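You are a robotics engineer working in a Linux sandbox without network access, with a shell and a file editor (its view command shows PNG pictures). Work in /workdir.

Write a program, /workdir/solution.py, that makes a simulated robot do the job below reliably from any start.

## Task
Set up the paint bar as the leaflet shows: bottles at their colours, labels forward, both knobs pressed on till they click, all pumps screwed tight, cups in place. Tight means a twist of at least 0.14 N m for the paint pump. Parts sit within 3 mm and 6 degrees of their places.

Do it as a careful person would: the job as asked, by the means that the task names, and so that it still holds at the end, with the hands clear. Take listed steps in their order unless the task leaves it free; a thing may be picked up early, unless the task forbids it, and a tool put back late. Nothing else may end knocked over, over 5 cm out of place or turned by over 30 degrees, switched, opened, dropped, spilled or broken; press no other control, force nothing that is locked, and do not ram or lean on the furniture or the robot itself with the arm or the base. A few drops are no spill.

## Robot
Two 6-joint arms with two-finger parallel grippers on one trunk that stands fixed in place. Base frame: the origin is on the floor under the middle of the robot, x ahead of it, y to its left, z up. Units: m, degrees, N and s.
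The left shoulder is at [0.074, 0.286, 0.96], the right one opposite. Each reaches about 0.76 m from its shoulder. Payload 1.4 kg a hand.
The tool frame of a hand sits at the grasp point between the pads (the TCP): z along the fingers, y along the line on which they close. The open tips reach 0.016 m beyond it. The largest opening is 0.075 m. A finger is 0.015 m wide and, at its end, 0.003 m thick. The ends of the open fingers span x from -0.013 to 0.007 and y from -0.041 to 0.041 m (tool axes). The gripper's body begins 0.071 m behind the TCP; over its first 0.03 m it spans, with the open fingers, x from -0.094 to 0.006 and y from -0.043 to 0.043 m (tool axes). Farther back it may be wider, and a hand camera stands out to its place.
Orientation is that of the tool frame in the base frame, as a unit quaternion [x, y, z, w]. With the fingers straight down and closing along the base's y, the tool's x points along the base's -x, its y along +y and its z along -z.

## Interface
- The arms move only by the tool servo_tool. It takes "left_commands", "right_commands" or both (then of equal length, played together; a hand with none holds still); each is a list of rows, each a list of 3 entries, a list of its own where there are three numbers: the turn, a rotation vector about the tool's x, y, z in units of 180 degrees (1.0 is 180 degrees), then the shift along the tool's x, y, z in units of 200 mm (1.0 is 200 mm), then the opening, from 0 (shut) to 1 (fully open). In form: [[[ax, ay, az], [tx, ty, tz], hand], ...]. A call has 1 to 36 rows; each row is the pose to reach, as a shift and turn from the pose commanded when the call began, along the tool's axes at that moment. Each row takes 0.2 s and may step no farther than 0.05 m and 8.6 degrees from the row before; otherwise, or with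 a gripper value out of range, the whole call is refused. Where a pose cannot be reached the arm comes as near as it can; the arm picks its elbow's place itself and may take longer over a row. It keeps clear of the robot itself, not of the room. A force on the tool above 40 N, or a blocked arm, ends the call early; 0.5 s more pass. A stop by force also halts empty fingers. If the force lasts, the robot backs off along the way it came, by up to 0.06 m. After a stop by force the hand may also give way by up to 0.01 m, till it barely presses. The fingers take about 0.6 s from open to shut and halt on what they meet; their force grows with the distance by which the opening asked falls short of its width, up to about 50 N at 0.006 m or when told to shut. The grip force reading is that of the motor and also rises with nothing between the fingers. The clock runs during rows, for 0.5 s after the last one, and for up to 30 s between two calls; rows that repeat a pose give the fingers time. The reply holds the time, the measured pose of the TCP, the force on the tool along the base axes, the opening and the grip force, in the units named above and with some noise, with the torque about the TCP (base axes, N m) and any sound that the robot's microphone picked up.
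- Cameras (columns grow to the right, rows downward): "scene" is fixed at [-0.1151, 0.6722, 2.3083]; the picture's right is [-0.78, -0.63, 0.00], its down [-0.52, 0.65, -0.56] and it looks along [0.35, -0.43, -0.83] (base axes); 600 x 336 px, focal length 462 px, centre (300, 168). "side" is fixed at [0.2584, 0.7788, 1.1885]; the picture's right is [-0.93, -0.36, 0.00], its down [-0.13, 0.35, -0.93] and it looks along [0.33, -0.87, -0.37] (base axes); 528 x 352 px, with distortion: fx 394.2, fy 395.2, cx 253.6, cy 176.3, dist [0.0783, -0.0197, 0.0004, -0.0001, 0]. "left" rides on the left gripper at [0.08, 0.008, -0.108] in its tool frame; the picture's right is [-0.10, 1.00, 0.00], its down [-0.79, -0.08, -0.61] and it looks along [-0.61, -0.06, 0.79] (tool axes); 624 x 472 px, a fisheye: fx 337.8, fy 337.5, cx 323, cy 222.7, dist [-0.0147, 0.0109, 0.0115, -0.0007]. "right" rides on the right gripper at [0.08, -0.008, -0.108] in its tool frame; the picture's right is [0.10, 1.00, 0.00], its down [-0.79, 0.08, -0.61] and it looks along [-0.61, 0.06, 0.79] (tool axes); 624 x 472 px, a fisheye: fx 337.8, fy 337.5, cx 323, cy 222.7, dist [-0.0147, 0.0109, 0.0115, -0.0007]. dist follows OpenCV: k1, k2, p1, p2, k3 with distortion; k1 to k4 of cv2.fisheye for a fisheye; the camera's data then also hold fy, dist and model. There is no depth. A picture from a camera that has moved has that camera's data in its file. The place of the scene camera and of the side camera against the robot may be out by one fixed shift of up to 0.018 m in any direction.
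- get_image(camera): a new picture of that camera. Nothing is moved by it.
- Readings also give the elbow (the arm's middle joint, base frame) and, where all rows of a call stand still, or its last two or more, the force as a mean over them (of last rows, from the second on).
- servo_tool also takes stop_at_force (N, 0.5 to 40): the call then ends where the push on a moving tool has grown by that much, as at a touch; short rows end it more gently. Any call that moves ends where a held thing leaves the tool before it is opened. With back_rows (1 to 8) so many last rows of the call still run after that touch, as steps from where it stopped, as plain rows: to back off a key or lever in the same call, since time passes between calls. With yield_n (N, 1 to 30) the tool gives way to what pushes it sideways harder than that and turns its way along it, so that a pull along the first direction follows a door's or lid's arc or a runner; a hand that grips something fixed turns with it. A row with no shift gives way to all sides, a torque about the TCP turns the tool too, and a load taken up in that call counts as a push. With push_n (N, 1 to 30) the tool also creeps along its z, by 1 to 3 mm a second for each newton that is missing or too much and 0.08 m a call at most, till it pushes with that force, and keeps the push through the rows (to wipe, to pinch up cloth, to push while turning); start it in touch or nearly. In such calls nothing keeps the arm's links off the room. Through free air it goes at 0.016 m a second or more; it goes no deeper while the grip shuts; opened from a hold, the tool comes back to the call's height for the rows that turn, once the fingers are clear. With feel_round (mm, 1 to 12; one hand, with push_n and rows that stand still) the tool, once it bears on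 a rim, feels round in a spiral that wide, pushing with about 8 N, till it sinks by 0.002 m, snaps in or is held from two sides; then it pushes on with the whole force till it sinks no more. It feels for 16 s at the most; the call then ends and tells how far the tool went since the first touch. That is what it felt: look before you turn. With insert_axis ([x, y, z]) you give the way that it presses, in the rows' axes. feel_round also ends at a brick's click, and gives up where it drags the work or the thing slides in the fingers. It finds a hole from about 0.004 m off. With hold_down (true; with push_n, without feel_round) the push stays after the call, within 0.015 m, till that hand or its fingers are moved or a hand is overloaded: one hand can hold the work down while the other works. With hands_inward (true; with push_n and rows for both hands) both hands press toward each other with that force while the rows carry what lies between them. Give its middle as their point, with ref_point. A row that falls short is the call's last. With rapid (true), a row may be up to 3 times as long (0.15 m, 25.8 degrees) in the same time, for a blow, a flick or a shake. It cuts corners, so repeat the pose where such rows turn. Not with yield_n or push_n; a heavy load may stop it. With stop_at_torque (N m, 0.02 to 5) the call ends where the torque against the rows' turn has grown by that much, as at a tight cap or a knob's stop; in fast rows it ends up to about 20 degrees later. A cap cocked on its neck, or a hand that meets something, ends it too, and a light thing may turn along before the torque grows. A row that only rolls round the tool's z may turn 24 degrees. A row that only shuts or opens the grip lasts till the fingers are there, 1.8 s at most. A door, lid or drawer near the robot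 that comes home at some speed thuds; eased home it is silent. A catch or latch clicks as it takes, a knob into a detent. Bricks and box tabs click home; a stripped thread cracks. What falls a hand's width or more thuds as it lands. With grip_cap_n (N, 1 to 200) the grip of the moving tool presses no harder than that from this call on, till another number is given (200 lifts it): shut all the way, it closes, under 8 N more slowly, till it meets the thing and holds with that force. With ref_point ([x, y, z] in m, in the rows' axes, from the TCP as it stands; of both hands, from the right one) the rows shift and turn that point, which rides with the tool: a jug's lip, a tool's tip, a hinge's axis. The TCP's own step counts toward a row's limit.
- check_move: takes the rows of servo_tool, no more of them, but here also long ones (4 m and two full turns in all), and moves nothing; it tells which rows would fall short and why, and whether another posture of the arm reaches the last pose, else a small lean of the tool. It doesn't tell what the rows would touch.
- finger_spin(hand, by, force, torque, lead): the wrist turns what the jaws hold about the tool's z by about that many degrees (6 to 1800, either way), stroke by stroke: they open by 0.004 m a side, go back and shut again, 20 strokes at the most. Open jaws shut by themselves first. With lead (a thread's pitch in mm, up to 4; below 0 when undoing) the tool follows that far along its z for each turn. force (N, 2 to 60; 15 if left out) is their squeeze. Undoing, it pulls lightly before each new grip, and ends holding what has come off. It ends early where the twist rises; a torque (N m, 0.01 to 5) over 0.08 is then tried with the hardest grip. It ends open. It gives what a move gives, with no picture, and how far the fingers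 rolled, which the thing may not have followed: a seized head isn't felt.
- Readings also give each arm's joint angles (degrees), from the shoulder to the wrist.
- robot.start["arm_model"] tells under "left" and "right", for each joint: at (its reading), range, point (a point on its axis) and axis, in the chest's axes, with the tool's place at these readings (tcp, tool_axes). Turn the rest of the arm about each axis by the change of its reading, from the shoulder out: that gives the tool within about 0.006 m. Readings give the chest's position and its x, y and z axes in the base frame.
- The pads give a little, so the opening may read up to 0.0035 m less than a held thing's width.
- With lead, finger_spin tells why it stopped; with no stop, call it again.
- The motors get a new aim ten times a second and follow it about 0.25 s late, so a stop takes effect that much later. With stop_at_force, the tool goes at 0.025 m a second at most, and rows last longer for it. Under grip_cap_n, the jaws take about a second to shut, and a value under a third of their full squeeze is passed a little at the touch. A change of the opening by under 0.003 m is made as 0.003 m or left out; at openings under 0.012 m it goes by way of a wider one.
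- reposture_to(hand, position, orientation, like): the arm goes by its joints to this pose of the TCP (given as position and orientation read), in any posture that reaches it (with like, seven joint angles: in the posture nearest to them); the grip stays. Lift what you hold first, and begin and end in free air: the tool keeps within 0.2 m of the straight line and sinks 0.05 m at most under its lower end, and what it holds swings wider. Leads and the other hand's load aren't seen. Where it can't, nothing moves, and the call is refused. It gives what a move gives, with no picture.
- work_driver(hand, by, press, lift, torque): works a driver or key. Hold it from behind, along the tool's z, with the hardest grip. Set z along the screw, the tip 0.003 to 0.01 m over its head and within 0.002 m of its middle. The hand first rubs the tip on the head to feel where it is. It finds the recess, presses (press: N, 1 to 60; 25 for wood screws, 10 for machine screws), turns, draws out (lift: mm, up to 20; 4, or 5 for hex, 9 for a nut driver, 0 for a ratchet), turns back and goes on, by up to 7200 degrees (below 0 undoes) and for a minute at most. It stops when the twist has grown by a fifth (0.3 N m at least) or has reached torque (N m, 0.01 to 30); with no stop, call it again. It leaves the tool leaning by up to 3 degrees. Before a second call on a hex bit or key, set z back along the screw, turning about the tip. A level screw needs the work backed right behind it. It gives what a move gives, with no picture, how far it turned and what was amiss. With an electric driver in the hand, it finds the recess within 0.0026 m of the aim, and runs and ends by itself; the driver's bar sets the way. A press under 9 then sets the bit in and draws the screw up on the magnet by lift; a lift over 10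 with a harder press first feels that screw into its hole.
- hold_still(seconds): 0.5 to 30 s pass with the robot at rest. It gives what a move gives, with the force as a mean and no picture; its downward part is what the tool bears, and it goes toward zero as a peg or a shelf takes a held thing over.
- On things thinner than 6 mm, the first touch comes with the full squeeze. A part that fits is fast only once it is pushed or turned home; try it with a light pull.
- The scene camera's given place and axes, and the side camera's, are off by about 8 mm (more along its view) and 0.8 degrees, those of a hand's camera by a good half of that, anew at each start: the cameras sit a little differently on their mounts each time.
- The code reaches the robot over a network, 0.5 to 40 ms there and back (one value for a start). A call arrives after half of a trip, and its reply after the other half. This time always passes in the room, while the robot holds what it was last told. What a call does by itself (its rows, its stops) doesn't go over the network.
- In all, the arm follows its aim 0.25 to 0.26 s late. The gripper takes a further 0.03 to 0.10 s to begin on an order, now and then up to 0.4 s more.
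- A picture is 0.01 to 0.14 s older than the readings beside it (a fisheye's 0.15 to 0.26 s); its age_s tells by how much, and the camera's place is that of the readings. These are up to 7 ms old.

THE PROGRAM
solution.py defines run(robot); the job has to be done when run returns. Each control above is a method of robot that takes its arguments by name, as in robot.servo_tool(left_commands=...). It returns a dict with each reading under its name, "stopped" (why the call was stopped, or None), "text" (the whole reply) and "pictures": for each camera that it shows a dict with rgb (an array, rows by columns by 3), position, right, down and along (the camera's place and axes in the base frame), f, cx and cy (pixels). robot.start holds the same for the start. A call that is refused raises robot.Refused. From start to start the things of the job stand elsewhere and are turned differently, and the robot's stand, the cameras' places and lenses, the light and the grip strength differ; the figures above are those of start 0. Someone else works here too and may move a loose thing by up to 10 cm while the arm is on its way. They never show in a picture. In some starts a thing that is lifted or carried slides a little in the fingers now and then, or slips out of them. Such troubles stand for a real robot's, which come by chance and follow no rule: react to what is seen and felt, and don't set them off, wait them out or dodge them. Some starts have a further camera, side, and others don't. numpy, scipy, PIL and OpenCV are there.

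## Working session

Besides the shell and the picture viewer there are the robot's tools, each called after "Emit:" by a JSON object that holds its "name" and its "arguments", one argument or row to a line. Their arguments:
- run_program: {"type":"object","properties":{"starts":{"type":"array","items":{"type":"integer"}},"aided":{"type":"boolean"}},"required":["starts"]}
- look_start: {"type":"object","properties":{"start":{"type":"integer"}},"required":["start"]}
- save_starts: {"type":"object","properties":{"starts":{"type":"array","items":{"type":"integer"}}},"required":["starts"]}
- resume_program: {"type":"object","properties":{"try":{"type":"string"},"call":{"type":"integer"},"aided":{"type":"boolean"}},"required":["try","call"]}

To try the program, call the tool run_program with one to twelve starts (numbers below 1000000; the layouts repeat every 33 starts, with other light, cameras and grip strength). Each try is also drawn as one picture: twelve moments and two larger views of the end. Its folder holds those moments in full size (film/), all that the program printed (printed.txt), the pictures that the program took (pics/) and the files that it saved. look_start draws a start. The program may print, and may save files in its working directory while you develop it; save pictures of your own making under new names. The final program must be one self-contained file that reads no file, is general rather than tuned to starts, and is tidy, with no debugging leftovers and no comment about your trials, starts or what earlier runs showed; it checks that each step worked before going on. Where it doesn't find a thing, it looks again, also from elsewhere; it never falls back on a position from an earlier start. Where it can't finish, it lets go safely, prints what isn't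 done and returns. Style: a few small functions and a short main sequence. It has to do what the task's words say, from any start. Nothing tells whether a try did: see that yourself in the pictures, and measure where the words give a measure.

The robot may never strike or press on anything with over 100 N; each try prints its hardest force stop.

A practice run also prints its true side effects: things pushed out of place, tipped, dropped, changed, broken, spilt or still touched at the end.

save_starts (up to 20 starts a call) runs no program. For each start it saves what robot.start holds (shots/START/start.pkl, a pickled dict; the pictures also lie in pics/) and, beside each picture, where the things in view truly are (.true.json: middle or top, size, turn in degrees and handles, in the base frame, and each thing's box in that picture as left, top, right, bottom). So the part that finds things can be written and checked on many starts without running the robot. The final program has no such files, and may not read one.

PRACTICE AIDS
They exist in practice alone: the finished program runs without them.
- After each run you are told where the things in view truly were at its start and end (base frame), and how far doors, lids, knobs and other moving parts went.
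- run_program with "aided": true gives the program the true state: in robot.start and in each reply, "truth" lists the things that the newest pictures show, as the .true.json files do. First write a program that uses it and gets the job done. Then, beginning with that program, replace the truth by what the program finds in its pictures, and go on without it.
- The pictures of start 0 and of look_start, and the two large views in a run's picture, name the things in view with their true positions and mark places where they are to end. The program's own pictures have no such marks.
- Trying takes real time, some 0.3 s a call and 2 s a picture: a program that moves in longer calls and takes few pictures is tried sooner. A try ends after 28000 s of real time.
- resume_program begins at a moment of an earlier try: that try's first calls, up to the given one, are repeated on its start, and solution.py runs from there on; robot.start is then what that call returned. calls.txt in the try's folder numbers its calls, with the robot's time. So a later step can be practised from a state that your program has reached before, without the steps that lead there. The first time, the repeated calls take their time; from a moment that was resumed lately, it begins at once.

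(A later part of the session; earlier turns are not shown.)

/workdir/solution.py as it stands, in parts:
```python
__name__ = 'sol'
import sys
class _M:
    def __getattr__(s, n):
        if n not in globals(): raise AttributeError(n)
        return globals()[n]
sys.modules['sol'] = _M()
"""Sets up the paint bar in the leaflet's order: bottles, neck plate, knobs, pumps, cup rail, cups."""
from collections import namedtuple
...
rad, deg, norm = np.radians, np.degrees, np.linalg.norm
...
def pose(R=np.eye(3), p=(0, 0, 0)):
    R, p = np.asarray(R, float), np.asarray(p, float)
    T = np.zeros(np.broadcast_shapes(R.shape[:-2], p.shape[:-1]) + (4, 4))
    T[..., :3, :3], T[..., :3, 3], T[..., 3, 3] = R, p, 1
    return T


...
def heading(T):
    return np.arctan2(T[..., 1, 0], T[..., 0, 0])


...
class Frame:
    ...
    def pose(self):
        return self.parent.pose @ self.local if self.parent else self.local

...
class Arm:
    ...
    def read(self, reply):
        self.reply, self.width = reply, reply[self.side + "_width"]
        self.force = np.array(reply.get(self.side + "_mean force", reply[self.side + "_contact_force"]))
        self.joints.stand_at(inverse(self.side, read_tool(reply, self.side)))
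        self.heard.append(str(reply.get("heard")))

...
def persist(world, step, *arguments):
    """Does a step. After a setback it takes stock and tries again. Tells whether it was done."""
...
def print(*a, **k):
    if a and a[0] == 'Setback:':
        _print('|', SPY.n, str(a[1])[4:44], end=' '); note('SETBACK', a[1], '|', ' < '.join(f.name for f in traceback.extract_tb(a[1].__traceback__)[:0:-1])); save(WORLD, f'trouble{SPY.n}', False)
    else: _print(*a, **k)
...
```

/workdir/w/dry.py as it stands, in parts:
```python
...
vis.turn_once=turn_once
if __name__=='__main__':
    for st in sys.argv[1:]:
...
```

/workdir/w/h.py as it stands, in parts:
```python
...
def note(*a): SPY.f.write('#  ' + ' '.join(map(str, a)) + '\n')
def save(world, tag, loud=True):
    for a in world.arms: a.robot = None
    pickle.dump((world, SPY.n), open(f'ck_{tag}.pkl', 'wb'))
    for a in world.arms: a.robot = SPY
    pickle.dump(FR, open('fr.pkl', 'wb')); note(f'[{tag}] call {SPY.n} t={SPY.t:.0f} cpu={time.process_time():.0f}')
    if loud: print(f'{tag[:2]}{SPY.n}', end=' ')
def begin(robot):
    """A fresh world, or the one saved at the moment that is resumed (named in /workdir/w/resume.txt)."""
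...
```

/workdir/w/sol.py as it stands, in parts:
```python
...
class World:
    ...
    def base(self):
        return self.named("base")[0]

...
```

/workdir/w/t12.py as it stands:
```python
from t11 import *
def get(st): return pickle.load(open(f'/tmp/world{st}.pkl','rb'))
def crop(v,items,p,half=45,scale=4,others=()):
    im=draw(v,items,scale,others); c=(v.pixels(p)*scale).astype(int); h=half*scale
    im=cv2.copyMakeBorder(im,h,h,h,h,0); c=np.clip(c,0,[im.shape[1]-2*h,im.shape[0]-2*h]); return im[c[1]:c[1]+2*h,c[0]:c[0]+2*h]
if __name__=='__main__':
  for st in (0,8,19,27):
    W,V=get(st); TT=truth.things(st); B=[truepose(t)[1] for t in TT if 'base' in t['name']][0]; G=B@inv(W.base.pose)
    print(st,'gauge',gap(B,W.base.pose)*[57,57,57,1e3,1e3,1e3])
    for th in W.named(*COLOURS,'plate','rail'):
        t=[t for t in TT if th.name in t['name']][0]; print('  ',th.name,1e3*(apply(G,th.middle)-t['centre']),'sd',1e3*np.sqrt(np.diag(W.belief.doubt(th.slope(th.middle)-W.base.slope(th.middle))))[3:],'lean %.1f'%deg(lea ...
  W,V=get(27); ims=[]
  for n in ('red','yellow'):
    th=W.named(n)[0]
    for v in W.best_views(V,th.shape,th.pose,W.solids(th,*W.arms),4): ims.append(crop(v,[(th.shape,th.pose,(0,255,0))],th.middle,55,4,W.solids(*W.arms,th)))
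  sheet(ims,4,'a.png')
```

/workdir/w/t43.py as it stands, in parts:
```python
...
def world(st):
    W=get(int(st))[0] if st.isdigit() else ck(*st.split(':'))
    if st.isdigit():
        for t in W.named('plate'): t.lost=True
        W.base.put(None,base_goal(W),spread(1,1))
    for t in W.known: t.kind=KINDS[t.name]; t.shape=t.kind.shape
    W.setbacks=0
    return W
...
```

```bash
cd /workdir; cat src/80_handling.py
```

```text
# ---------------------------------------------------------------- taking and putting

SQUEEZE = {"cup": 5, "pump": 30}


def reach_for(world, plan, thing):
    """Brings the open fingers round the thing, guided by the hand's camera."""
    arm, planned, grip = plan.arm, thing.pose, as_taken(plan.grip)["pose"]
    park(world, world.other(arm))
    set_fingers(world, arm, plan.grip["opening"])
    travel(world, arm, arm.joints.solve(planned @ grip @ BACK_OFF))
    for back_off, tries in ((0.02, 2), (0.0, 6)):
        world.look(arm, *filter(None, (thing.parent, thing)))
        if thing.missed or norm(gap(planned, thing.pose)[3:]) > 0.015:
            raise Trouble(f"the {thing.name} is not where it was")
        arm.settle(thing.pose @ grip @ at(z=-back_off), 0.0016, tries)
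    if arm.miss(thing.pose @ grip) > 0.0045:
        arm.back_off()
        raise Trouble(f"the fingers do not get round the {thing.name}")


def shut(plan, thing, force):
    plan.arm.grip(0, force)
    plan.arm.hold = plan.grip
    if not -0.005 < plan.arm.width - plan.grip["width"] < 0.004:
        let_go(plan.arm, plan.grip["opening"])
        thing.lost = not thing.parent
        raise Trouble(f"the fingers missed the {thing.name}")


def close_on(plan, thing):
    """Shuts the fingers; the thing then rides on the hand."""
    arm, swung = plan.arm, plan.arm.pose @ at(yaw=-plan.grip["skew"])
    shut(plan, thing, SQUEEZE.get(thing.name, 200))
    held = inv(swung if plan.grip["skew"] else arm.pose) @ thing.pose
    centred = at(y=-(held @ plan.grip["pose"])[1, 3]) @ held
    thing.put(arm.joints, arm.pose @ centred, thing.play(2 + 8 * abs(plan.grip["skew"])) + spread(1, 1))
    arm.load = thing


def let_go(arm, opening):
    thing, arm.load = arm.load, None
    if thing:
        thing.put(None, thing.pose, thing.play(2))
    arm.grip(opening)
    arm.back_off()


def look_at_load(world, arm, *things):
    """Looks at the load and at these things, and gives those that are proved.
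    A load that is missed may have swung round the line on which the fingers close."""
    load, proved = arm.load, world.look(arm, *things, arm.load)
    if not load.missed:
        return proved
    view, others = world.snap(arm), world.solids(load, *world.arms)
    swings = arm.pose @ at(z=0.008) @ pose(rot(1, rad(np.arange(-90, 91, 10)))) @ at(z=-0.008) @ load.local
    fits = [fit(view, load.shape, T, load.play(4), view.screens + others) for T in swings]
    best = max(fits, key=lambda each: (each.support - 0.6 * load.kind.proof) * np.sqrt(each.count))
    if load.proved_by(best):
        load.put(arm.joints, best.pose, load.play(4))
    return world.look(arm, *things, load)


def take(world, plan, thing, height=0.03):
    """Picks the thing up, provided that it can then be carried to this height over the plan's place."""
    arm, lift = plan.arm, pick_lift(thing)
    world.tried.append(thing.pose @ plan.grip["pose"])
    park(world, world.other(arm))
    ends = shifted(np.array([thing.pose @ as_taken(plan.grip)["pose"], plan.place @ plan.grip["pose"]]), np.array([lift, UP * height]))
    if not Router(world, arm, arm.joints.solve(ends), thing, plan.grip).route():
        raise NoWay(f"there is no way to carry the {thing.name}")
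    reach_for(world, plan, thing)
    close_on(plan, thing)
    arm.glide(shifted(arm.pose, lift))
    look_at_load(world, arm)


def set_down(world, arm, place, opening):
    thing = arm.load
    travel(world, arm, arm.joints.solve(shifted(place, UP * 0.03) @ inv(thing.local)))
    look_at_load(world, arm)
    arm.glide(shifted(place, UP * 0.005) @ inv(thing.local))
    arm.glide(place @ inv(thing.local), 0.006, -UP * (thing.kind.weight + 0.5))
    let_go(arm, opening)
    thing.trust(1)
    world.look(arm, thing)


def plan_in_hand(world, arm, places, lift):
    """The best of the places for the load, held as it is."""
    grip = arm.as_held()
    costs = rate(world, arm, arm.load, places, np.array([grip]), lift)[:, 0]
    return Plan(costs.min(), arm, grip, places[costs.argmin()]) if np.isfinite(costs).any() else NO_PLAN


def let_down(world, arm):
    """Lowers the load on the spot till it or the hand is just over something, and lets go."""
    path = arm.line(shifted(arm.pose, UP * (TABLE - arm.pose[2, 3])))
    balls = Router(world, arm, path[[0, -1]], arm.load, arm.as_held()).balls(path)
    room = clearance([*world.solids(arm, arm.load), (TABLE_TOP, at(world.edge, 0, TABLE))], *balls).min(1)
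    arm.follow(path[np.logical_and.accumulate((room > min(room[0], 0.002) - 0.002) & arm.reaches(path))], 0.01)
    let_go(arm, arm.hold["opening"])


def put_away(world, arm):
    """Brings the load to the handiest free place. Where that fails time and again, it is let down on the spot."""
    for _ in range(3):
        plan = plan_in_hand(world, arm, free_places(world, arm.load, strict=False), 0.03)
        if plan.arm:
            with suppress(NoWay):
                return set_down(world, arm, plan.place, plan.grip["opening"])
    if world.setbacks < 3 or arm.load.middle[0] < world.edge + 0.02:
        raise Trouble(f"there is no room for the {arm.load.name}")
    let_down(world, arm)


def free_hands(world):
    for arm in sorted(world.arms, key=lambda arm: bool(arm.load)):
        if thing := arm.load:
            put_away(world, arm)
            thing.orient()
        park(world, arm)


def loose_parts(world, *names):
    return [thing for thing in world.named(*names) if not thing.parent]


def difficulty(world, thing):
    return min(taking_costs(world, arm, thing, GRIPS[thing.name]).min() for arm in world.arms)


def handiest(world, name):
    """The loose thing of this kind that is easiest to take, unless one lies on the base."""
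    if not (loose := loose_parts(world, name)):
        raise Trouble(f"no {name} is to be seen")
    return min(loose, key=lambda thing: difficulty(world, thing)
               - 20 * (norm(apply(inv(world.base.pose), thing.middle)[:2] / BASE.half[:2], np.inf) < 1))


def lay_aside(world, thing, keep_out):
    """Moves a thing to a free place outside these solids. Tells whether there was a way."""
    plan = min(plans(world, thing, free_places(world, thing, keep_out), 0.03, False), key=lambda plan: plan.cost, default=NO_PLAN)
    if plan.arm:
        take(world, plan, thing)
        set_down(world, plan.arm, plan.place, plan.grip["opening"])
    return bool(plan.arm)


def make_room(world, thing):
    """If the thing is hard to take, lays aside the loose part that is most in the way."""
    skin, now, costs = apply(thing.pose, thing.shape.skin), difficulty(world, thing), {}
    for other in loose_parts(world, *PARTS) if now > 9 else ():
        place, apart = other.local, cdist(skin, apply(other.pose, other.shape.skin)).min()
        if other is not thing and apart < 0.1:
            other.local = shifted(place, -UP)
            costs[other] = min(difficulty(world, thing), 50) + 30 * apart
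            other.local = place
    for other in sorted(costs, key=costs.get):
        if costs[other] < now - 2 and lay_aside(world, other, [(Balls(skin, np.full(len(skin), 0.08)), np.eye(4))]):
            return


def take_for(world, thing, seat, fair):
    """Takes the thing by the best plan whose ways are free. Gives the plan, and whether it leads to the seat."""
    lift = seat.mouths[0].rim + HOVER
    for _ in range(5):
        with suppress(NoWay):
            make_room(world, thing)
            plan, final = plan_move(world, thing, world.base.pose @ seat.poses, lift, fair)
            if plan.arm:
                take(world, plan, thing, lift if final else 0.03)
                return plan, final
    thing.lost = True
    raise Trouble(f"there is no way to take the {thing.name}")


def fetch(world, seat):
    """Takes a thing for the seat with a grip that can seat it, laying it down on the way if need be. Gives the plan.
    After every other setback, a thing that is still in the hand is tried as it is held."""
    for arm in world.arms:
        if arm.load and arm.load.name == seat.name and arm.hold["final"] and world.setbacks % 2:
            arm.load.orient()
            plan = plan_in_hand(world, arm, world.base.pose @ seat.poses, seat.mouths[0].rim + HOVER)
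            if plan.cost < 12 and not len(arm.load.doubtful_faces):
                return plan
    if any(arm.load for arm in world.arms):
        free_hands(world)
    thing = handiest(world, seat.name)
    for fair in (7, 8, 10, 14, 30):
        if len(thing.doubtful_faces) or thing.name in ("knob", "pump"):
            examine(world, thing)
        plan, final = take_for(world, thing, seat, fair)
        if final:
            return plan
        set_down(world, plan.arm, plan.place, plan.grip["opening"])
    raise Trouble(f"there is no way to seat the {thing.name}")


# ---------------------------------------------------------------- seating

HOVER = 0.012


def nearest_place(world, seat, T):
    """Of the seat's poses on the base, the one that is turned most like this pose in the room."""
    return seat.poses[norm(gap(world.base.pose @ seat.poses, T)[:, :3], axis=1).argmin()]


def over(world, arm, place, height, beside=(0, 0)):
    """The tool's pose that holds the load this high over its place on the base."""
    return world.base.pose @ shifted(place, (*beside, height)) @ inv(arm.load.local)


def height_over(world, thing, place):
    """How far the thing is over its place, where it is farthest."""
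    return (apply(inv(world.base.pose) @ thing.pose, thing.shape.skin) - apply(place, thing.shape.skin))[:, 2].max()


def sits(world, thing, place, proud=0.0042):
    """Whether the thing is seen at its place, or at most this proud of it."""
    off, height = gap(place, inv(world.base.pose) @ thing.pose), height_over(world, thing, place)
    return not thing.missed and norm(off[:3]) < rad(20) and norm(off[3:5]) < 0.007 and -0.01 < height < proud


def occupant(world, seat):
    """The thing that sits in the seat, if any. From then on it rides on the base."""
    for thing in world.named(seat.name):
        place = nearest_place(world, seat, thing.pose)
        if not thing.parent and sits(world, thing, place):
            thing.put(world.base, world.base.pose @ place, spread((0.3, 0.3, 1), 0.6))
        if thing.parent is world.base and norm((thing.local - place)[:2, 3]) < 0.02:
            return thing


def line_up(world, arm, place, height):
    """Holds the load this high over its place, as both cameras see it."""
    thing, seen = arm.load, []
    thing.loosen(thing.play(1.5))
    world.base.loosen(world.base.play(0.7))
    for _ in range(3):
        arm.settle(over(world, arm, place, height), 0.002, 2)
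        for eye in (arm, world.other(arm)):
            seen += world.look(eye, world.base, thing)
        if thing not in seen and thing.missed or not any(world.base in (each, each.parent) for each in seen):
            raise Trouble(f"the {thing.name} is not to be seen over its seat")
        step = gap(arm.pose, over(world, arm, place, height))
        if norm(step[3:]) + 0.1 * norm(step[:3]) < 0.004:
            break
    if thing.name != "pump" and thing.signs.max() > thing.signs[0] + 0.5:
        raise Trouble(f"the {thing.name} is the wrong way round")
    if clearance(world.obstacles(thing, *world.arms), *arm.balls(arm.joints.solve(over(world, arm, place, 0)))).min() < -0.0035:
        raise Trouble(f"the {thing.name} has slid too far in the fingers")


def sunk(world, arm, spot, rim):
    """How far a spot of the tool is under a height of the base."""
    return rim - apply(inv(world.base.pose) @ arm.pose, spot)[2]


def hook_in(world, arm, place, mouth, draw):
    """Tips the load so that one corner dips into the seat, and draws it into the seat's corner, twisting a little."""
    corner, way = place[:3, 3] + mouth.foot, np.sign(mouth.foot[:2])
    spot, push = apply(arm.load.local @ inv(place), corner), world.base.pose[:3, :3] @ (*way * draw, -1)

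    def tipped(twist):
        turn = Rotation.from_rotvec([-0.002 / mouth.foot[1], 0.002 / mouth.foot[0], twist * 0.0008 / mouth.foot[0]])
        return at(*corner) @ pose(turn.as_matrix()) @ at(*-corner) @ place

    arm.settle(over(world, arm, tipped(0), mouth.rim + 0.003, -0.0025 * way), 0.0013, 3, spot)
    arm.glide(over(world, arm, tipped(0), mouth.rim - 0.005, -0.0025 * way), 0.004, -UP, spot)
    for twist in (0, 1, -1, 2, -2):
        arm.glide(over(world, arm, tipped(twist), max(mouth.rim - 0.007, 0)), 0.004, push, spot)
        note('hook', twist, 1e3 * (apply(inv(world.base.pose) @ arm.pose, spot) - corner))
        if sunk(world, arm, spot, corner[2] + mouth.rim) > min(0.0065, mouth.rim / 2):
            arm.glide(over(world, arm, place, 0), 0.004, push - UP * arm.load.kind.weight, spot)
            return True
    return False


def spiral(radius, pitch):
    radii = radius * np.sqrt(np.linspace(0, 1, 120))
    return radii[:, None] * rot(2, 2 * np.pi * radii / pitch)[:, :2, 0]


def stir_in(world, arm, place, mouth):
    """Dips the load's foot into the mouth. Where it lands on the rim, it is stirred round under a light load."""
    spot, rim = apply(arm.load.local, mouth.foot), apply(place, mouth.foot) + UP * mouth.rim

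    def offset():
        return apply(inv(world.base.pose) @ arm.pose, spot) - rim

    def dips(beside):
        arm.glide(over(world, arm, place, mouth.rim - 0.007, beside), 0.004, -0.5 * UP, spot)
        note('dip', 1e3 * beside, 1e3 * offset())
        return offset()[2] < -0.004

    for start in mouth.play * np.array([(0, 0), (1, 1), (-1, -1), (1, -1), (-1, 1)]):
        arm.settle(over(world, arm, place, mouth.rim + 0.003, start), mouth.play / 2, 3, spot)
        if dips(start):
            return True
        stirring = [over(world, arm, place, mouth.rim - 0.003, start + step) for step in spiral(0.005, 0.0012)]
        arm.follow(arm.joints.solve(np.array(stirring)), 0.003, 0 * UP, spot)
        if dips(offset()[:2]):
            return True
        arm.glide(over(world, arm, place, mouth.rim + 0.004, offset()[:2]), 0.01, 0 * UP, spot)
    return False


def lower_in(world, arm, place, seat):
    """Lowers the load into its seat. Tells whether it is seen to sit there."""
    thing = arm.load
    for mouth in seat.mouths:
        if mouth is not seat.mouths[0]:
            arm.glide(over(world, arm, place, mouth.rim + 0.007), 0.01)
        line_up(world, arm, place, mouth.rim + 0.007)
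        if not (hook_in(world, arm, place, mouth, seat.draw) if seat.draw else stir_in(world, arm, place, mouth)):
            return False
    arm.glide(over(world, arm, place, 0), 0.006, -UP * (thing.kind.weight + 1))
    for eye in (arm, world.other(arm)):
        world.look(eye, world.base, thing)
    note('sits', '%.1f' % (1e3 * height_over(world, thing, place)), true_of(world, thing))
    return sits(world, thing, place, seat.proud)


def insert(world, plan, seat):
    """Brings the load over its seat and puts it in, under the other hand's eye."""
    arm, thing, clear, eyes = plan.arm, plan.arm.load, seat.mouths[0].rim + HOVER, []
    place = nearest_place(world, seat, plan.place)
    travel(world, arm, arm.joints.solve(over(world, arm, place, clear)))
    if not any(world.base in (each, each.parent) for each in look_at_load(world, arm, world.base)) and world.base.missed:
        raise Trouble("the base is not where it was")
    for _ in range(3):
        low, points = over(world, arm, place, 0), apply(thing.pose, thing.shape.skin)
        eyes.append(watch(world, arm, points[points[:, 2] < points[:, 2].min() + 0.055], np.array([low, low @ BACK_OFF]), eyes))
        if lower_in(world, arm, place, seat):
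            let_go(arm, plan.grip["opening"])
            world.look(world.other(arm), world.base, thing)
            if thing.name in COLOURS and (len(thing.doubtful_faces) or thing.signs.argmax()):
                examine(world, thing)
            note('sits', '%.1f' % (1e3 * height_over(world, thing, place)))
            if occupant(world, seat):
                return
            break
        arm.glide(over(world, arm, place, clear))
    raise Trouble(f"the {thing.name} does not sit in its seat")


# ---------------------------------------------------------------- making fast

SEATED, TIGHT = 0.17, 0.22
PITCH = 0.003


def press_on(world, knob):
    """Presses on the knob with the shut fingers, harder and harder, till it clicks."""
    grips = WORKING_GRIPS["knob"]
    rated = [(arm, taking_costs(world, arm, knob, grips)) for arm in world.arms]
    plan = min((Plan(costs.min(), arm, grips[costs.argmin()], None) for arm, costs in rated), key=lambda plan: plan.cost)
    if plan.cost == np.inf:
        raise Trouble("there is no way to press the knob")
    arm, tip = plan.arm, np.array([0, 0, 0.016])
    reach_for(world, plan, knob)
    arm.heard.clear()
    arm.glide(shifted(arm.pose, -0.005 * UP), 0.004, -2 * UP, tip)
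    touch = arm.pose
    for force in (8, 14, 20, 25, 30, 34, 37):
        arm.glide(pose(touch[:3, :3], arm.pose[:3, 3]), 0.008, -force * UP, tip)
        note('press', force, 1e3 * (arm.pose - touch)[:3, 3], arm.force, arm.heard[-1])
        knob.fast = any("snap" in sound or "click" in sound for sound in arm.heard)
        if knob.fast or norm(gap(touch, arm.pose)[3:]) > 0.02:
            break
    arm.glide(touch, 0.02, 0 * UP)
    arm.back_off()
    world.base.loosen(world.base.play(1.5))
    if not knob.fast:
        raise Trouble("the knob does not click")


def twist_on(arm, pump, stroke):
    """Turns the gripped collar by this many degrees, or till it resists. Tells whether it is tight."""
    tool, axis, hard = arm.pose, at(*pump.pose[:3, 3]), 0
    for angles in np.array_split(rad(np.arange(5, stroke + 1, 5)), (stroke + 20) // 30):
        screw = at(z=-PITCH * angles / (2 * np.pi), yaw=-angles)
        arm.follow(arm.joints.solve(axis @ screw @ inv(axis) @ tool), 0.02, -2 * UP)
        twists = [arm.twist(axis[:3, 3])]
        while len(twists) < 3 and twists[0] > 0.13:
            arm.pause()
            twists.append(arm.twist(axis[:3, 3]))
        note('turned %.0f' % deg(angles[-1]), 'twist', np.round(twists, 2).tolist(), arm.force, arm.heard[-1])
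        if np.mean(twists) > (TIGHT if hard else TIGHT + 0.05):
            return True
        if hard or arm.width < arm.hold["width"] - 0.005:
            break
        if not (hard := np.mean(twists) > SEATED):
            step = angles[-1] - angles[0] + rad(5)
            pump.local = pump.local @ at(z=-PITCH * step / (2 * np.pi), yaw=-step)
    return False


def turn_once(world, pump):
    """One stroke on the pump's collar. The grip is so light that it slips before the thread is harmed."""
    plan = plan_stroke(world, pump, WORKING_GRIPS["pump"], pump.pose @ at(yaw=-rad(np.arange(0, 241, 10))), 0.045)
    if not (arm := plan.arm):
        raise Trouble("there is no way to turn the pump")
    reach_for(world, plan, pump)
    shut(plan, pump, 18)
    note('stroke', arm.side, len(plan.place), 'w %.1f' % (1e3 * arm.width), arm.reply[arm.side + '_grasp_force'], true_of(world, pump))
    try:
        pump.fast = twist_on(arm, pump, 10 * len(plan.place) - 10)
        arm.glide(arm.pose, 0.02, 0 * UP)
    finally:
        let_go(arm, plan.grip["opening"])
        world.base.loosen(world.base.play(1))


def screw_on(world, pump):
    pump.trust(0.3 if world.setbacks else 1.5)
    for _ in range(24):
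        if len(pump.doubtful_faces):
            examine(world, pump)
        pump.orient()
        pump.trust(1.5)
        turn_once(world, pump)
        if pump.fast:
            return
    raise Trouble("the pump does not get tight")


FASTEN = {"knob": press_on, "pump": screw_on}


# ---------------------------------------------------------------- the base

CARRY = 0.028


def base_goal(world):
    """Near the robot, midway between the trays, with its front towards the robot."""
    trays = [tray.pose[1, 3] for tray in world.named("left tray", "right tray")]
    return at(max(world.edge + 0.085, 0.40), np.mean(trays) if len(trays) == 2 else world.base.pose[1, 3], TABLE, -np.pi / 2)


def base_way(start, goal, turn):
    """The poses of the base as it is drawn to the goal's place and then turned by this angle, just off the table."""
    shift = (goal - start)[:3, 3] * (1, 1, 0)
    drawn = shifted(start, np.linspace(0 * shift, shift, int(100 * norm(shift)) + 2) + UP * CARRY)
    return np.r_[drawn, drawn[-1] @ at(yaw=np.linspace(0, turn, int(12 * abs(turn)) + 2)[1:])]


def clear_site(world):
    """Lays aside the parts that are where the base is to stand."""
    site = [(BASE, base_goal(world))]
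    for thing in loose_parts(world, *PARTS):
        if clearance(site, apply(thing.pose, thing.shape.skin)).min() < 0.012 and not lay_aside(world, thing, site):
            raise Trouble(f"there is no room for the {thing.name}")


def carry_base(world, plan):
    arm, base = plan.arm, world.base
    reach_for(world, plan, base)
    close_on(plan, base)
    tools = plan.place @ inv(base.local)
    try:
        arm.settle(tools[0], 0.003, 2)
        arm.follow(arm.joints.solve(tools), 0.02)
    finally:
        if arm.width > 0.002:
            down = shifted(arm.pose, UP * (tools[0, 2, 3] - CARRY - arm.pose[2, 3]))
            arm.glide(down, 0.008, 0 * UP)
            arm.glide(down, 0.008, -UP * base.kind.weight)
        let_go(arm, plan.grip["opening"])
        base.put(None, at(*base.pose[:2, 3], TABLE, heading(base.pose)), base.play(4))
    if base not in world.look(arm, base) and base.missed:
        raise Trouble("the base is not where it was put")


def place_base(world):
    """Sets the empty base where both arms can work on it."""
    base = world.base
    for _ in range(8):
        goal = base_goal(world)
        turn = wrap(heading(goal) - heading(base.pose))
        if norm((goal - base.pose)[:2, 3]) < 0.02 and abs(turn) < rad(7):
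            return
        free_hands(world)
        clear_site(world)
        ways = [base_way(base.pose, goal, each) for each in (turn, turn - np.sign(turn) * 2 * np.pi)]
        plan = min((plan_stroke(world, base, GRIPS["base"], way, CARRY) for way in ways), key=lambda plan: plan.cost)
        if not plan.arm:
            plan = plan_stroke(world, base, WORKING_GRIPS["base"], ways[0][:9], CARRY)
        if not plan.arm:
            raise Trouble("the base is out of reach")
        carry_base(world, plan)
```

```bash
cd /workdir; cat src/90_main.py; cat w/h.py; cat w/e3.py; cat src/65_grips.py; grep -n "note(\|true_of" src/*.py | cut -c1-80
```

```text
# ---------------------------------------------------------------- when something has gone wrong

def draw_clear(world, arm):
    """Raises the load straight up till it is free of the other things."""
    thing = arm.load
    raised = shifted(thing.pose, np.outer(np.arange(0, 0.13, 0.01), UP))
    free = clearance(world.solids(thing, *world.arms), apply(raised, thing.shape.skin)).min(1) > 0.005
    arm.glide_towards(raised[free.argmax()] @ inv(thing.local), 0.01)


def seek_dropped(world, arm):
    """Looks whether what has left the hand is still there, or has dropped into the seat under it."""
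    thing = arm.load
    let_go(arm, WIDEST / 2)
    for place in (world.base.pose @ nearest_place(world, seat, thing.pose) for seat in SEATS if seat.name == thing.name):
        if norm((place - thing.pose)[:2, 3]) < 0.012:
            thing.put(None, place, thing.play(2))
    thing.lost = thing not in world.look(arm, thing)


def check_load(world, arm):
    """Where the load is not seen where it is thought to be, it is sought where it was gripped."""
    thing = arm.load
    if thing not in look_at_load(world, arm) and world.setbacks > 1:
        thing.put(arm.joints, arm.pose @ inv(arm.hold["pose"]), thing.play(4))
        thing.trust(0.1)
        look_at_load(world, arm)
    draw_clear(world, arm)


def take_stock(world):
    """Gets the hands clear, and looks the table over anew."""
    for arm in world.arms:
        if arm.load and arm.width < 0.002:
            seek_dropped(world, arm)
        elif arm.load:
            check_load(world, arm)
        elif clearance(world.obstacles(arm), *arm.balls()).min() < 0.003:
            arm.back_off()
    survey(world)


def persist(world, step, *arguments):
    """Does a step. After a setback it takes stock and tries again. Tells whether it was done."""
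    world.tried = []
    for world.setbacks in range(9):
        try:
            if world.setbacks:
                take_stock(world)
            step(world, *arguments)
            return True
        except Trouble as trouble:
            print("Setback:", trouble)
    return False


# ---------------------------------------------------------------- the job

def is_done(world, seat):
    thing = occupant(world, seat)
    return bool(thing) and (thing.fast or seat.name not in FASTEN)


def install(world, seat):
    if not any(thing.parent is world.base for thing in world.things):
        place_base(world)
    if not occupant(world, seat):
        insert(world, fetch(world, seat), seat)
    if not is_done(world, seat):
        FASTEN[seat.name](world, occupant(world, seat))


def run(robot):
    world = World(robot)
    if persist(world, survey):
        for seat in SEATS:
            if not persist(world, install, seat):
                break
    persist(world, free_hands)
    undone = [seat.name for seat in SEATS if not is_done(world, seat)]
    print("Not done: " + ", ".join(undone) if undone else "The paint bar is set up.")


# ---- dev harness
import os, pickle, time, sys, traceback
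np.set_printoptions(suppress=True, linewidth=170, precision=1)
for _v in list(globals().values()):
    if isinstance(_v, type) and _v.__module__ == '<run_path>': _v.__module__ = 'sol'
START = int(os.getcwd().split('start')[-1].split('_')[0])
class Spy:
    def __init__(s, robot, n=0): s.r, s.start, s.n, s.t, s.truth, s.f = robot, robot.start, n, robot.start.get('t', 0), robot.start.get('truth', []), open('log.txt', 'w')
    def __getattr__(s, name):
        if name == 'Refused': return s.r.Refused
        def call(**k):
            r = getattr(s.r, name)(**k); s.n += 1; s.t = r.get('t', s.t); s.last = r
            if r.get('truth'): s.truth = r['truth']
            side = 'left' if 'left_commands' in k or k.get('hand') == 'left' else 'right'
            if name == 'servo_tool': FR.append((side, k[side + '_commands'], read_tool(r, side), r.get('stopped'), r[side + '_contact_force'], r[side + '_ft_torque'], dict(CTX)))
            if name == 'get_image': s.f.write(f"{s.n} pic {k['camera']}\n")
            else:
                extra = ' '.join(l for l in r['text'].split('\n') if l and not l.startswith(('left', 'right', 'chest', 't:', 'truth', '{', ' ', 'stopped')))[:400]
                s.f.write(f"{s.n} t={s.t:.1f} {name[:6]} {side[0]} rows={len(k.get(side + '_commands', []))} {({a: b for a, b in k.items() if 'commands' not in a}) or ''} p={1e3 * np.array(r[side + '_position'])} F={r[side + '_contact_force']} M={r[side + '_ft_torque']} w={1e3 * r[side + '_width']:.1f} {(r.get('stopped') or '')[:70]} {extra}\n")
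            s.f.flush(); return r
        return call
def say(*a):
    print(*a); SPY.f.write('## ' + ' '.join(map(str, a)) + '\n')
def note(*a): SPY.f.write('#  ' + ' '.join(map(str, a)) + '\n')
def save(world, tag, loud=True):
    for a in world.arms: a.robot = None
    pickle.dump((world, SPY.n), open(f'ck_{tag}.pkl', 'wb'))
    for a in world.arms: a.robot = SPY
    pickle.dump(FR, open('fr.pkl', 'wb')); note(f'[{tag}] call {SPY.n} t={SPY.t:.0f} cpu={time.process_time():.0f}')
    if loud: print(f'{tag[:2]}{SPY.n}', end=' ')
def begin(robot):
    """A fresh world, or the one saved at the moment that is resumed (named in /workdir/w/resume.txt)."""
    global SPY
    if robot.start.get('t', 0) < 1:
        SPY = Spy(robot); FR.append({s: read_tool(robot.start, s) for s in SIDES}); return World(SPY)
    class U(pickle.Unpickler):
        def find_class(s, m, n): return globals()[n] if n in globals() and not m.startswith(('numpy', 'scipy')) else super().find_class(m, n)
    world, n = U(open(dict(l.split() for l in open('/workdir/w/resume.txt'))[str(START)], 'rb')).load(); SPY = Spy(robot, n)
    world.tried = []; [setattr(a, "stops", np.zeros((0, 6))) for a in world.arms]
    for a in world.arms: a.robot = SPY
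    for t in world.known: t.kind = KINDS[t.name]; t.shape = t.kind.shape
    return world
def true_of(world, thing):
    """The truth entry nearest to a thing, and the belief's error against the base (mm, base axes)."""
    B = [t for t in SPY.truth if 'base' in t['name']]
    m = [t for t in SPY.truth if thing.name in t['name'] and (thing.name != 'cup' or 'rail' not in t['name'])]
    if not B or not m: return None
    TB = at(*B[0]['centre'][:2], B[0]['foot_top_z'][0], rad(B[0]['yaw'])); mine = apply(inv(world.base.pose), thing.middle)
    t = min(m, key=lambda t: norm(apply(inv(TB), np.array(t['centre'])) - mine)); c = apply(inv(TB), np.array(t['centre']))
    return f"{thing.name} true {1e3 * c} yaw {wrap(t['yaw'] - B[0]['yaw'], 360):.0f} tilt {t['tilt']} z {t['foot_top_z']} | mine {1e3 * mine} yaw {deg(heading(inv(world.base.pose) @ thing.pose)):.1f} tilt {deg(lean(thing.pose)):.1f}"
_match, _look, FOUND = World.match, World.look, []
def _m(self, view, thing, slips=(0,)):
    global VIEW; VIEW = view; before = thing.pose; f = _match(self, view, thing, slips); FOUND.append((thing, f, before)); return f
def _l(self, arm, *things):
    FOUND.clear(); state = pickle.dumps([(t.name, t.pose, self.belief.doubt(t.slope(t.pose[:3, 3]) - arm.camera.slope(t.pose[:3, 3]))) for t in self.things]); r = _look(self, arm, *things); v = VIEW
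    pickle.dump((v.rgb, v.free, v.dist, v.focal, v.middle, v.table, v.camera, [(t.name, t.pose) for t in self.things], state, [(b.centres, b.radii) for b, _ in v.screens], arm.pose, arm.width), open(f'v_{SPY.n}.pkl', 'wb'))
    note('look', SPY.n, arm.side[0], ' '.join('%s %.2f/%d%s(%.0f)' % (t.name[:3], f.support, f.count, '' if t.proved_by(f) else '!', 1e3 * norm(gap(b, f.pose)[3:])) for t, f, b in FOUND if f.count and (t in things or t.missed or t.parent)))
    return r
World.match, World.look = _m, _l
_follow, FR, CTX = Arm.follow, [], {}
def _f(self, path, pace=0.04, push=None, spot=None):
    CTX.update(load=self.load and (self.load.name, self.load.local), push=push, aim=path[-1]); n = SPY.n
    try: _follow(self, path, pace, push, spot)
    finally:
        CTX.clear(); g = gap(forward(self.side, path[-1]), forward(self.side, self.joints.q))
        if SPY.n > n: SPY.f.seek(SPY.f.tell() - 1); SPY.f.write(f" err={1e3 * g[3:]} {deg(norm(g[:3])):.1f} {'' if push is None else 'P%s' % push}\n")
Arm.follow = _f
_take = take
def take(world, plan, thing, *h):
    note('take', thing.name, plan.arm.side, 'cost %.1f tilt %.0f w %.0f' % (plan.cost, deg(np.arccos(-(thing.pose @ plan.grip['pose'])[2, 2])), 1e3 * plan.grip['width']), 'signs', thing.signs[:4]); _take(world, plan, thing, *h); note('width %.1f' % (1e3 * plan.arm.width), true_of(world, thing))
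_print = print
def print(*a, **k):
    if a and a[0] == 'Setback:':
        _print('|', SPY.n, str(a[1])[4:44], end=' '); note('SETBACK', a[1], '|', ' < '.join(f.name for f in traceback.extract_tb(a[1].__traceback__)[:0:-1])); save(WORLD, f'trouble{SPY.n}', False)
    else: _print(*a, **k)
_survey = survey
def survey(world):
    _survey(world); m = [(n, k.number - len(world.named(n))) for n, k in KINDS.items() if len(world.named(n)) < k.number]; note('missing', m)
    if m: print('missing', m, end=' ')
def run(robot):
    global WORLD
    WORLD = world = begin(robot); ok = True
    if not world.things:
        ok = persist(world, survey); save(world, 'survey')
    for k, seat in enumerate(SEATS):
        if is_done(world, seat): continue
        if not ok or not (ok := persist(world, install, seat)): break
        note('done', true_of(world, occupant(world, seat))); save(world, f'{seat.name}{k}')
    persist(world, free_hands); save(world, 'end')
    print('\nundone', [seat.name for seat in SEATS if not is_done(world, seat)], 'cpu %.0f' % time.process_time())
# ---------------------------------------------------------------- ways to hold the things

GRIP = np.dtype([("pose", float, (4, 4)), ("width", float), ("opening", float), ("cost", float), ("final", bool), ("skew", float)])
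ROUND = np.arange(0, 360, 10)


def grips(point, depth, width, opening, azimuths, tilts, rolls=(0, 180), best=0, cost=0.0, final=True, skews=(0,), axis=(0, 0)):
    """Grips in a thing's own axes (mm, degrees), with the finger tips this deep past the point.
    The point is turned about the axis by each azimuth. Those that are not final only serve to lay the thing elsewhere.
    Fingers that come skew swing the thing round as they shut."""
    azimuth, tilt, roll, skew = grid(azimuths, tilts, rolls, skews)
    found = np.zeros(len(tilt), GRIP)
    points = (rot(2, rad(azimuth)) @ np.array(point) + (*axis, 0)) / 1e3
    found["pose"] = tool_pose(points, rad(azimuth), rad(tilt), rad(roll)) @ at(z=depth / 1e3 - 0.016)
    found["width"], found["opening"], found["final"], found["skew"] = width / 1e3, opening / 1e3, final, rad(skew)
    found["cost"] = cost + abs(tilt - best) / 60 + abs(skew) / 12
    return found


def as_taken(grips):
    """The grips as the fingers come to them."""
    taken = grips.copy()
    taken["pose"] = grips["pose"] @ at(yaw=grips["skew"])
    return taken


def usable(shape, *families):
    """The grips in which the hand, but for its finger tips, is clear of the thing, both shut and open."""
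    found = np.concatenate(families)
    for version, key, room in ((np.copy, "width", 0.004), (as_taken, "opening", 0.0)):
        balls = hand_balls(found[key] + room)
        free = clearance([(shape, np.eye(4))], apply(version(found)["pose"], balls[..., :3]), balls[..., 3])
        found = found[((free > np.clip(-0.1 * balls[..., 2] - 0.002, 0.0005, 0.01)) | (balls[..., 2] > 0.004)).all(1)]
    return found


GRIPS = {
    "base": usable(BASE, *[grips((way * BACK_ROW, y, 24), 9, 16.6, 42, [90 * way], (0, 15, 30, 45), cost=abs(y) / 2)
                           for way in (1, -1) for y in (0, 66, -66)],
                   *[grips((x, way * 61.4, 24), 9, 11.3, 36, [90 - 90 * way], (0, 15, 30, 45), cost=0.5) for way in (1, -1) for x in (33, -33)]),
    **dict.fromkeys(COLOURS, usable(
        BOTTLES["white"], grips((0, 0, 123.5), 10, 22, 50, ROUND, (0, 15, 30, 45, 60, 75, 88), best=20),
        *[grips((0, 0, z), 4, 47.2, opening, (0, 90, 180, 270), np.arange(30, 151, 15), best=60, cost=cost + abs(z - 60) / 40, final=False)
          for z in (20, 40, 60, 85) for opening, cost in ((66, 1), (58, 2))])),
    "plate": usable(PLATE, *[grips((x, 0, 4), 5, 42, opening, (0, 180), (0, 10, 20, 30, 45), cost=cost + abs(x) / 30)
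                             for x in range(-66, 67, 22) for opening, cost in ((62, 0), (53, 1))]),
    "knob": usable(KNOB, *[grips((0, 0, 3), depth, 18.4, 36, ROUND, np.arange(0, 140, 10), best=45, cost=cost) for depth, cost in ((6.5, 0), (3.5, 0.5))],
                   grips((0, 0, 0), 5, 29, 44, ROUND, [90], (90, 270), best=90, cost=1, final=False)),
    "pump": usable(PUMP, *[grips((0, 0, z), depth, 33, 50, ROUND, np.arange(0, 130, 10), best=30, cost=cost) for z, depth, cost in ((0, 9, 0), (2, 4, 0.4))],
                   *[grips((0, 0, z), 4.5, width, width + 18, ROUND, np.arange(30, 151, 15), best=90, cost=cost, final=False)
                     for z, width, cost in ((-22, 12, 0.5), (-55, 6, 1), (30, 21, 1))],
                   *[grips((0, 0, z), 4, 6, 20, ROUND, np.arange(30, 151, 10), best=90, cost=cost, final=False, skews=(-26, -13, 0, 13, 26))
                     for z, cost in ((-78, 1.2), (-100, 1.5))],
                   *[grips((0, 0, z), 2, width, width + 10, np.arange(0, 360, 7.5), np.arange(20, 161, 10), best=90, cost=6, final=False, skews=skews)
                     for z, width, skews in ((30, 21, (-10, 0, 10)), (17, 9, (-10, 0, 10)), (-100, 6, (-26, -13, 0, 13, 26)))],
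                   *[grips(point, 4, width, width + 10, ROUND, [90], (90, 270), best=90, cost=cost, final=False, skews=(-13, 0, 13))
                     for point, width, cost in (((-12, 0, 0), 18, 1), ((-9.5, 0, 30), 10.8, 6))]),
    "rail": usable(RAIL, grips((0, 0, 10), 4, 46, 66, (0, 180), (0, 15, 30, 45), final=False),
                   grips((2, 0, 16), 6, 32, 44, (90, 270), (0, 20, 40, 45, 50), best=45),
                   *[grips((x, y, 16), 6, 6, 20, (0, 180), (0, 15, 30), cost=0.5) for x in (33, -33) for y in (20, -20)]),
    "cup": usable(CUP, grips((0, 0, 29), 7, 38, 53, ROUND, (0, 15, 30, 45), best=15),
                  grips((0, 0, 24), 6, 37.5, 53, ROUND, (45, 55, 65), best=15, cost=1),
                  *[grips((0, 0, z), 6, width, 53, ROUND, tilts, best=90, cost=2, final=False)
                    for z, width, tilts in ((20, 37, (75, 90, 105)), (12, 34.5, (120, 135, 150)))]),
}
# The grips that draw a far base nearer by a post, the shut fingers just over a knob, and the grips that turn a pump.
WORKING_GRIPS = {
    "base": usable(BASE, *[grips((0, 0, 75), 10, 11.6, 40, ROUND, (45, 60, 75), best=60, axis=(x, BACK_ROW)) for x in POSTS]),
    "knob": usable(KNOB, grips((0, 0, 14.5), -5, 0, 0, ROUND, (5, 10, 15, 25), [0], best=10)),
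    "pump": usable(Shape(PUMP.solids, bulges=[Prism(None, 12, 18, 26, 35, 21.5)]),
                   grips((0, 0, 3), 5, 33, 45, ROUND, (5, 15, 25, 35), [0], best=15),
                   grips((-2, 0, 30), 4, 21, 34, (-20, -10, 0, 10, 20, 160, 170, 180, 190, 200), (5, 15, 25, 35), [0], best=15, cost=9)),
}


src/80_handling.py:274:        note('hook', twist, 1e3 * (apply(inv(world.base.p
src/80_handling.py:295:        note('dip', 1e3 * beside, 1e3 * offset())
src/80_handling.py:322:    note('sits', '%.1f' % (1e3 * height_over(world, thing
src/80_handling.py:341:            note('sits', '%.1f' % (1e3 * height_over(worl
src/80_handling.py:369:        note('press', force, 1e3 * (arm.pose - touch)[:3,
src/80_handling.py:390:        note('turned %.0f' % deg(angles[-1]), 'twist', np
src/80_handling.py:408:    note('stroke', arm.side, len(plan.place), 'w %.1f' % 
```

```bash
cd /workdir/w; cat > build.py <<'EOF'
import glob, re
def source(upto='99'): return ''.join(open(f).read() for f in sorted(glob.glob('/workdir/src/*.py')) if f.split('/')[-1][:2]<=upto)
if __name__=='__main__':
    import sys
    s=source()
    if sys.argv[1]!='final': s='''__name__ = 'sol'
import sys
class _M:
    def __getattr__(s, n):
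        if n not in globals(): raise AttributeError(n)
        return globals()[n]
sys.modules['sol'] = _M()
'''+s+open('/workdir/w/h.py').read()+open(sys.argv[1]).read()
    else:
        s = re.sub(r'(?m)^ +note\(.*\n', '', s).rstrip('\n') + '\n'
        assert 'note(' not in s and 'true_of' not in s
    compile(s,'solution.py','exec'); open('/workdir/solution.py','w').write(s)
EOF
cat > e5.py <<'EOF'
def run(robot):
    global WORLD
    WORLD = world = begin(robot)
    ok = persist(world, place_base); save(world, 'end')
    print('ok', ok, 1e3 * world.base.pose[:3, 3], deg(heading(world.base.pose)))
EOF
echo "78 /workdir/runs/025_start78/ck_trouble108.pkl" > resume.txt; ls ../runs/025_start78/*.pkl | grep ck_; sed -n 100,112p ../runs/025_start78/calls.txt | cut -c1-150; grep -n "^10[0-9] \|SETBACK" ../runs/025_start78/log.txt | cut -c1-170 | head -14; cd ..; python w/build.py w/e5.py; cat w/all33.sh; cat w/dry.py | head -40
```

```text
../runs/025_start78/ck_end.pkl
../runs/025_start78/ck_survey.pkl
../runs/025_start78/ck_trouble108.pkl
../runs/025_start78/ck_trouble158.pkl
../runs/025_start78/ck_trouble208.pkl
../runs/025_start78/ck_trouble258.pkl
../runs/025_start78/ck_trouble308.pkl
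../runs/025_start78/ck_trouble358.pkl
../runs/025_start78/ck_trouble408.pkl
../runs/025_start78/ck_trouble458.pkl
../runs/025_start78/ck_trouble55.pkl
100 137.7 s servo_tool
101 137.7 s get_image
102 139.9 s servo_tool
103 140.6 s servo_tool
104 140.7 s get_image
105 142.6 s servo_tool
106 143.3 s servo_tool
107 143.4 s get_image
108 145.1 s servo_tool
109 150.6 s servo_tool
110 151.3 s servo_tool
111 151.3 s get_image
112 152.7 s servo_tool
59:#  SETBACK the base is not where it was | reach_for < carry_base < place_base < install
105:100 t=137.7 servo_ r rows=1  p=[ 467.1 -416.8 1015.8] F=[-0.5, -0.4, 0.6] M=[0.05, 0.02, -0.03] w=74.9  
106:101 pic right
107:102 t=139.9 servo_ r rows=8  p=[ 364.2 -576.8 1037.6] F=[-1.8, 1.2, -1.2] M=[-0.02, -0.01, -0.03] w=74.9   err=[ 0.4 -1.4 -1.6] 0.3 
108:103 t=140.6 servo_ r rows=1  p=[ 364.2 -576.9 1037.7] F=[-0.7, 0.5, -1.7] M=[-0.04, -0.02, -0.04] w=74.9  
109:104 pic right
110:105 t=142.6 servo_ r rows=7  p=[ 276.5 -561.1 1013.8] F=[-0.4, -0.9, 0.7] M=[-0.01, 0.0, -0.01] w=74.9   err=[0.2 1.  1. ] 0.3 
111:106 t=143.3 servo_ r rows=1  p=[ 276.3 -561.2 1013.8] F=[1.4, -1.3, 0.8] M=[-0.01, 0.0, 0.01] w=74.9  
112:107 pic right
113:108 t=145.1 servo_ r rows=6  p=[ 266. -473. 1029.] F=[0.1, 0.2, 1.0] M=[-0.02, 0.06, 0.01] w=74.9   err=[-0.8  0.6 -1. ] 0.2 
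115:#  SETBACK the base is out of reach | place_base < install
117:109 t=150.6 servo_ l rows=8  p=[ 345.1  290.6 1008.7] F=[-0.5, 0.1, 0.0] M=[-0.02, 0.01, -0.01] w=74.9   err=[ 0.7 -2.  -0.3] 0.6 
168:#  SETBACK the base is out of reach | place_base < install
221:#  SETBACK the base is out of reach | place_base < install
ls ../runs/*/ck_survey.pkl | sed 's/.*runs\///; s/\/ck.*//' | awk -F_start '{a[$2%33]=$1":"$2":survey"} END{for(k=0;k<33;k++) print a[k]}' > /tmp/all33.txt
(python dry.py $(sed -n '1~2p' /tmp/all33.txt) > d1.txt 2>&1 &); python dry.py $(sed -n '2~2p' /tmp/all33.txt) > d2.txt 2>&1
# kinematic dry run, no pictures
from t12 import *
import vis
class Dry:
    Refused=KeyboardInterrupt
    def __init__(s,W): s.W=W; s.t=0; s.n=0; s.st={a.side:[forward(a.side,a.joints.q),a.width] for a in W.arms}; s.width=None; s.twist=0
    def reply(s):
        r={'stopped':None}
        for k,(T,w) in s.st.items(): r.update({k+'_position':T[:3,3],k+'_orientation':Rotation.from_matrix(T[:3,:3]).as_quat(),k+'_width':w,k+'_contact_force':[0,0,0],k+'_ft_torque':[0,0,s.twist],k+'_grasp_force':0,'heard':'snap'})
        return r
    def servo_tool(s,**k):
        for side in SIDES:
            if rows:=k.get(side+'_commands'):
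                assert len(rows)<=36; P=np.array([np.eye(4)]+[pose(Rotation.from_rotvec(np.pi*np.array(r[0])).as_matrix(),0.2*np.array(r[1])) for r in rows]); g=gap(P[:-1],P[1:])
                assert norm(g[:,:3],axis=1).max()<rad(8.6) and norm(g[:,3:],axis=1).max()<0.05,(deg(norm(g[:,:3],axis=1).max()),norm(g[:,3:],axis=1).max())
                s.st[side]=[s.st[side][0]@P[-1],rows[-1][2]*WIDEST or s.width]; s.t+=0.5+0.2*len(rows); s.n+=1
        return s.reply()
vis.STIFFNESS=vis.STIFFNESS*1e3; vis.SLACK=vis.SLACK*1e-3; vis.SLACK_GAIN=vis.SLACK_GAIN*0; vis.true_of=lambda *a:0; vis.note=lambda *a:0
HOOK=[]
def dry(st):
    W=get(st)[0] if isinstance(st,int) else ck(*st); R=Dry(W)
    W.setbacks=0; W.tried=[]
    for a in W.arms: a.stops=np.zeros((0,6)); a.heard=[]; a.robot=R; a.order,a.slack,a.trim=a.joints.q,np.zeros(6),np.zeros(6)
    for t in W.things: t.kind=KINDS[t.name]; t.shape=t.kind.shape; t.missed=False; t.fast=False
    def look(arm,*things):
        R.t+=0.7
        for t in things:
            if t.name in FACES: t.signs=np.eye(len(t.signs))[0]*2
        return list(things)
    W.look=look; return W,R
_reach=reach_for
def reach_for(world,plan,thing):
    plan.arm.robot.width=plan.grip['width']; OUT.append('%s:%s%.1f/t%d/w%d'%(thing.name[:2],plan.arm.side[0],plan.cost,deg(np.arccos(-(thing.pose@plan.grip['pose'])[2,2])),1e3*plan.grip['width'])); _reach(world,plan,thing)
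vis.reach_for=reach_for; OUT=[]
_turn=turn_once
def turn_once(world,pump):
    z=pump.local[2,3]; _turn(world,pump); OUT[-1]='(%s%d)'%(OUT[-1][3],round((z-pump.local[2,3])/PITCH*360)); pump.fast=pump.local[2,3]<0.1447-0.0058
vis.turn_once=turn_once
if __name__=='__main__':
    for st in sys.argv[1:]:
```

Emit:
{"name": "resume_program", "arguments": {
  "try": "025_start78",
  "call": 108,
  "aided": true
}}

```text
start 78: the program ran to its end; ended at 201 s after 40 calls; force stops 0; side effects: none; picture: runs/026_start78/film.png
truly, at the start (base frame, m): paint bar base middle [0.542, -0.033, 0.816], turned -94.0 degrees; white paint bottle middle [0.584, 0.256, 0.814], turned 71.0 degrees; portion cup middle [0.432, 0.358, 0.762], turned -89.0 degrees; yellow paint bottle middle [0.509, 0.272, 0.814], turned -93.0 degrees; portion cup middle [0.434, 0.278, 0.762], turned -89.0 degrees; red paint bottle middle [0.701, 0.309, 0.808], turned -12.0 degrees; portion cup middle [0.362, 0.357, 0.762], turned -89.0 degrees; blue paint bottle middle [0.507, 0.36, 0.814], turned -95.0 degrees; portion cup middle [0.364, 0.277, 0.762], turned -89.0 degrees; neck plate middle [0.511, -0.248, 0.758], turned 0.0 degrees; cup rail middle [0.486, 0.184, 0.754], turned 1.0 degrees; paint pump middle [0.409, -0.454, 0.761], turned 120.0 degrees; paint pump middle [0.542, -0.366, 0.761], turned -74.0 degrees; paint pump middle [0.596, -0.451, 0.761], turned -172.0 degrees; paint pump middle [0.706, -0.346, 0.755], turned -176.0 degrees; post knob middle [0.405, -0.317, 0.761], turned -90.0 degrees
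truly, at the end (base frame, m): paint bar base middle [0.397, -0.031, 0.816], turned -90.0 degrees; white paint bottle middle [0.584, 0.256, 0.814], turned 71.0 degrees; portion cup middle [0.432, 0.358, 0.762], turned -89.0 degrees; yellow paint bottle middle [0.509, 0.272, 0.814], turned -93.0 degrees; portion cup middle [0.434, 0.278, 0.762], turned -89.0 degrees; red paint bottle middle [0.701, 0.309, 0.808], turned -12.0 degrees; portion cup middle [0.362, 0.357, 0.762], turned -89.0 degrees; blue paint bottle middle [0.507, 0.36, 0.814], turned -95.0 degrees; portion cup middle [0.364, 0.277, 0.762], turned -89.0 degrees; neck plate middle [0.511, -0.248, 0.758], turned 0.0 degrees; cup rail middle [0.486, 0.184, 0.754], turned 1.0 degrees; paint pump middle [0.409, -0.454, 0.761], turned 120.0 degrees; paint pump middle [0.542, -0.366, 0.761], turned -74.0 degrees; paint pump middle [0.596, -0.451, 0.761], turned -172.0 degrees; paint pump middle [0.706, -0.346, 0.755], turned -176.0 degrees; post knob middle [0.405, -0.317, 0.761], turned -90.0 degrees
en148 ok True [399.2 -28.2 740.1] -89.75335189973654
```

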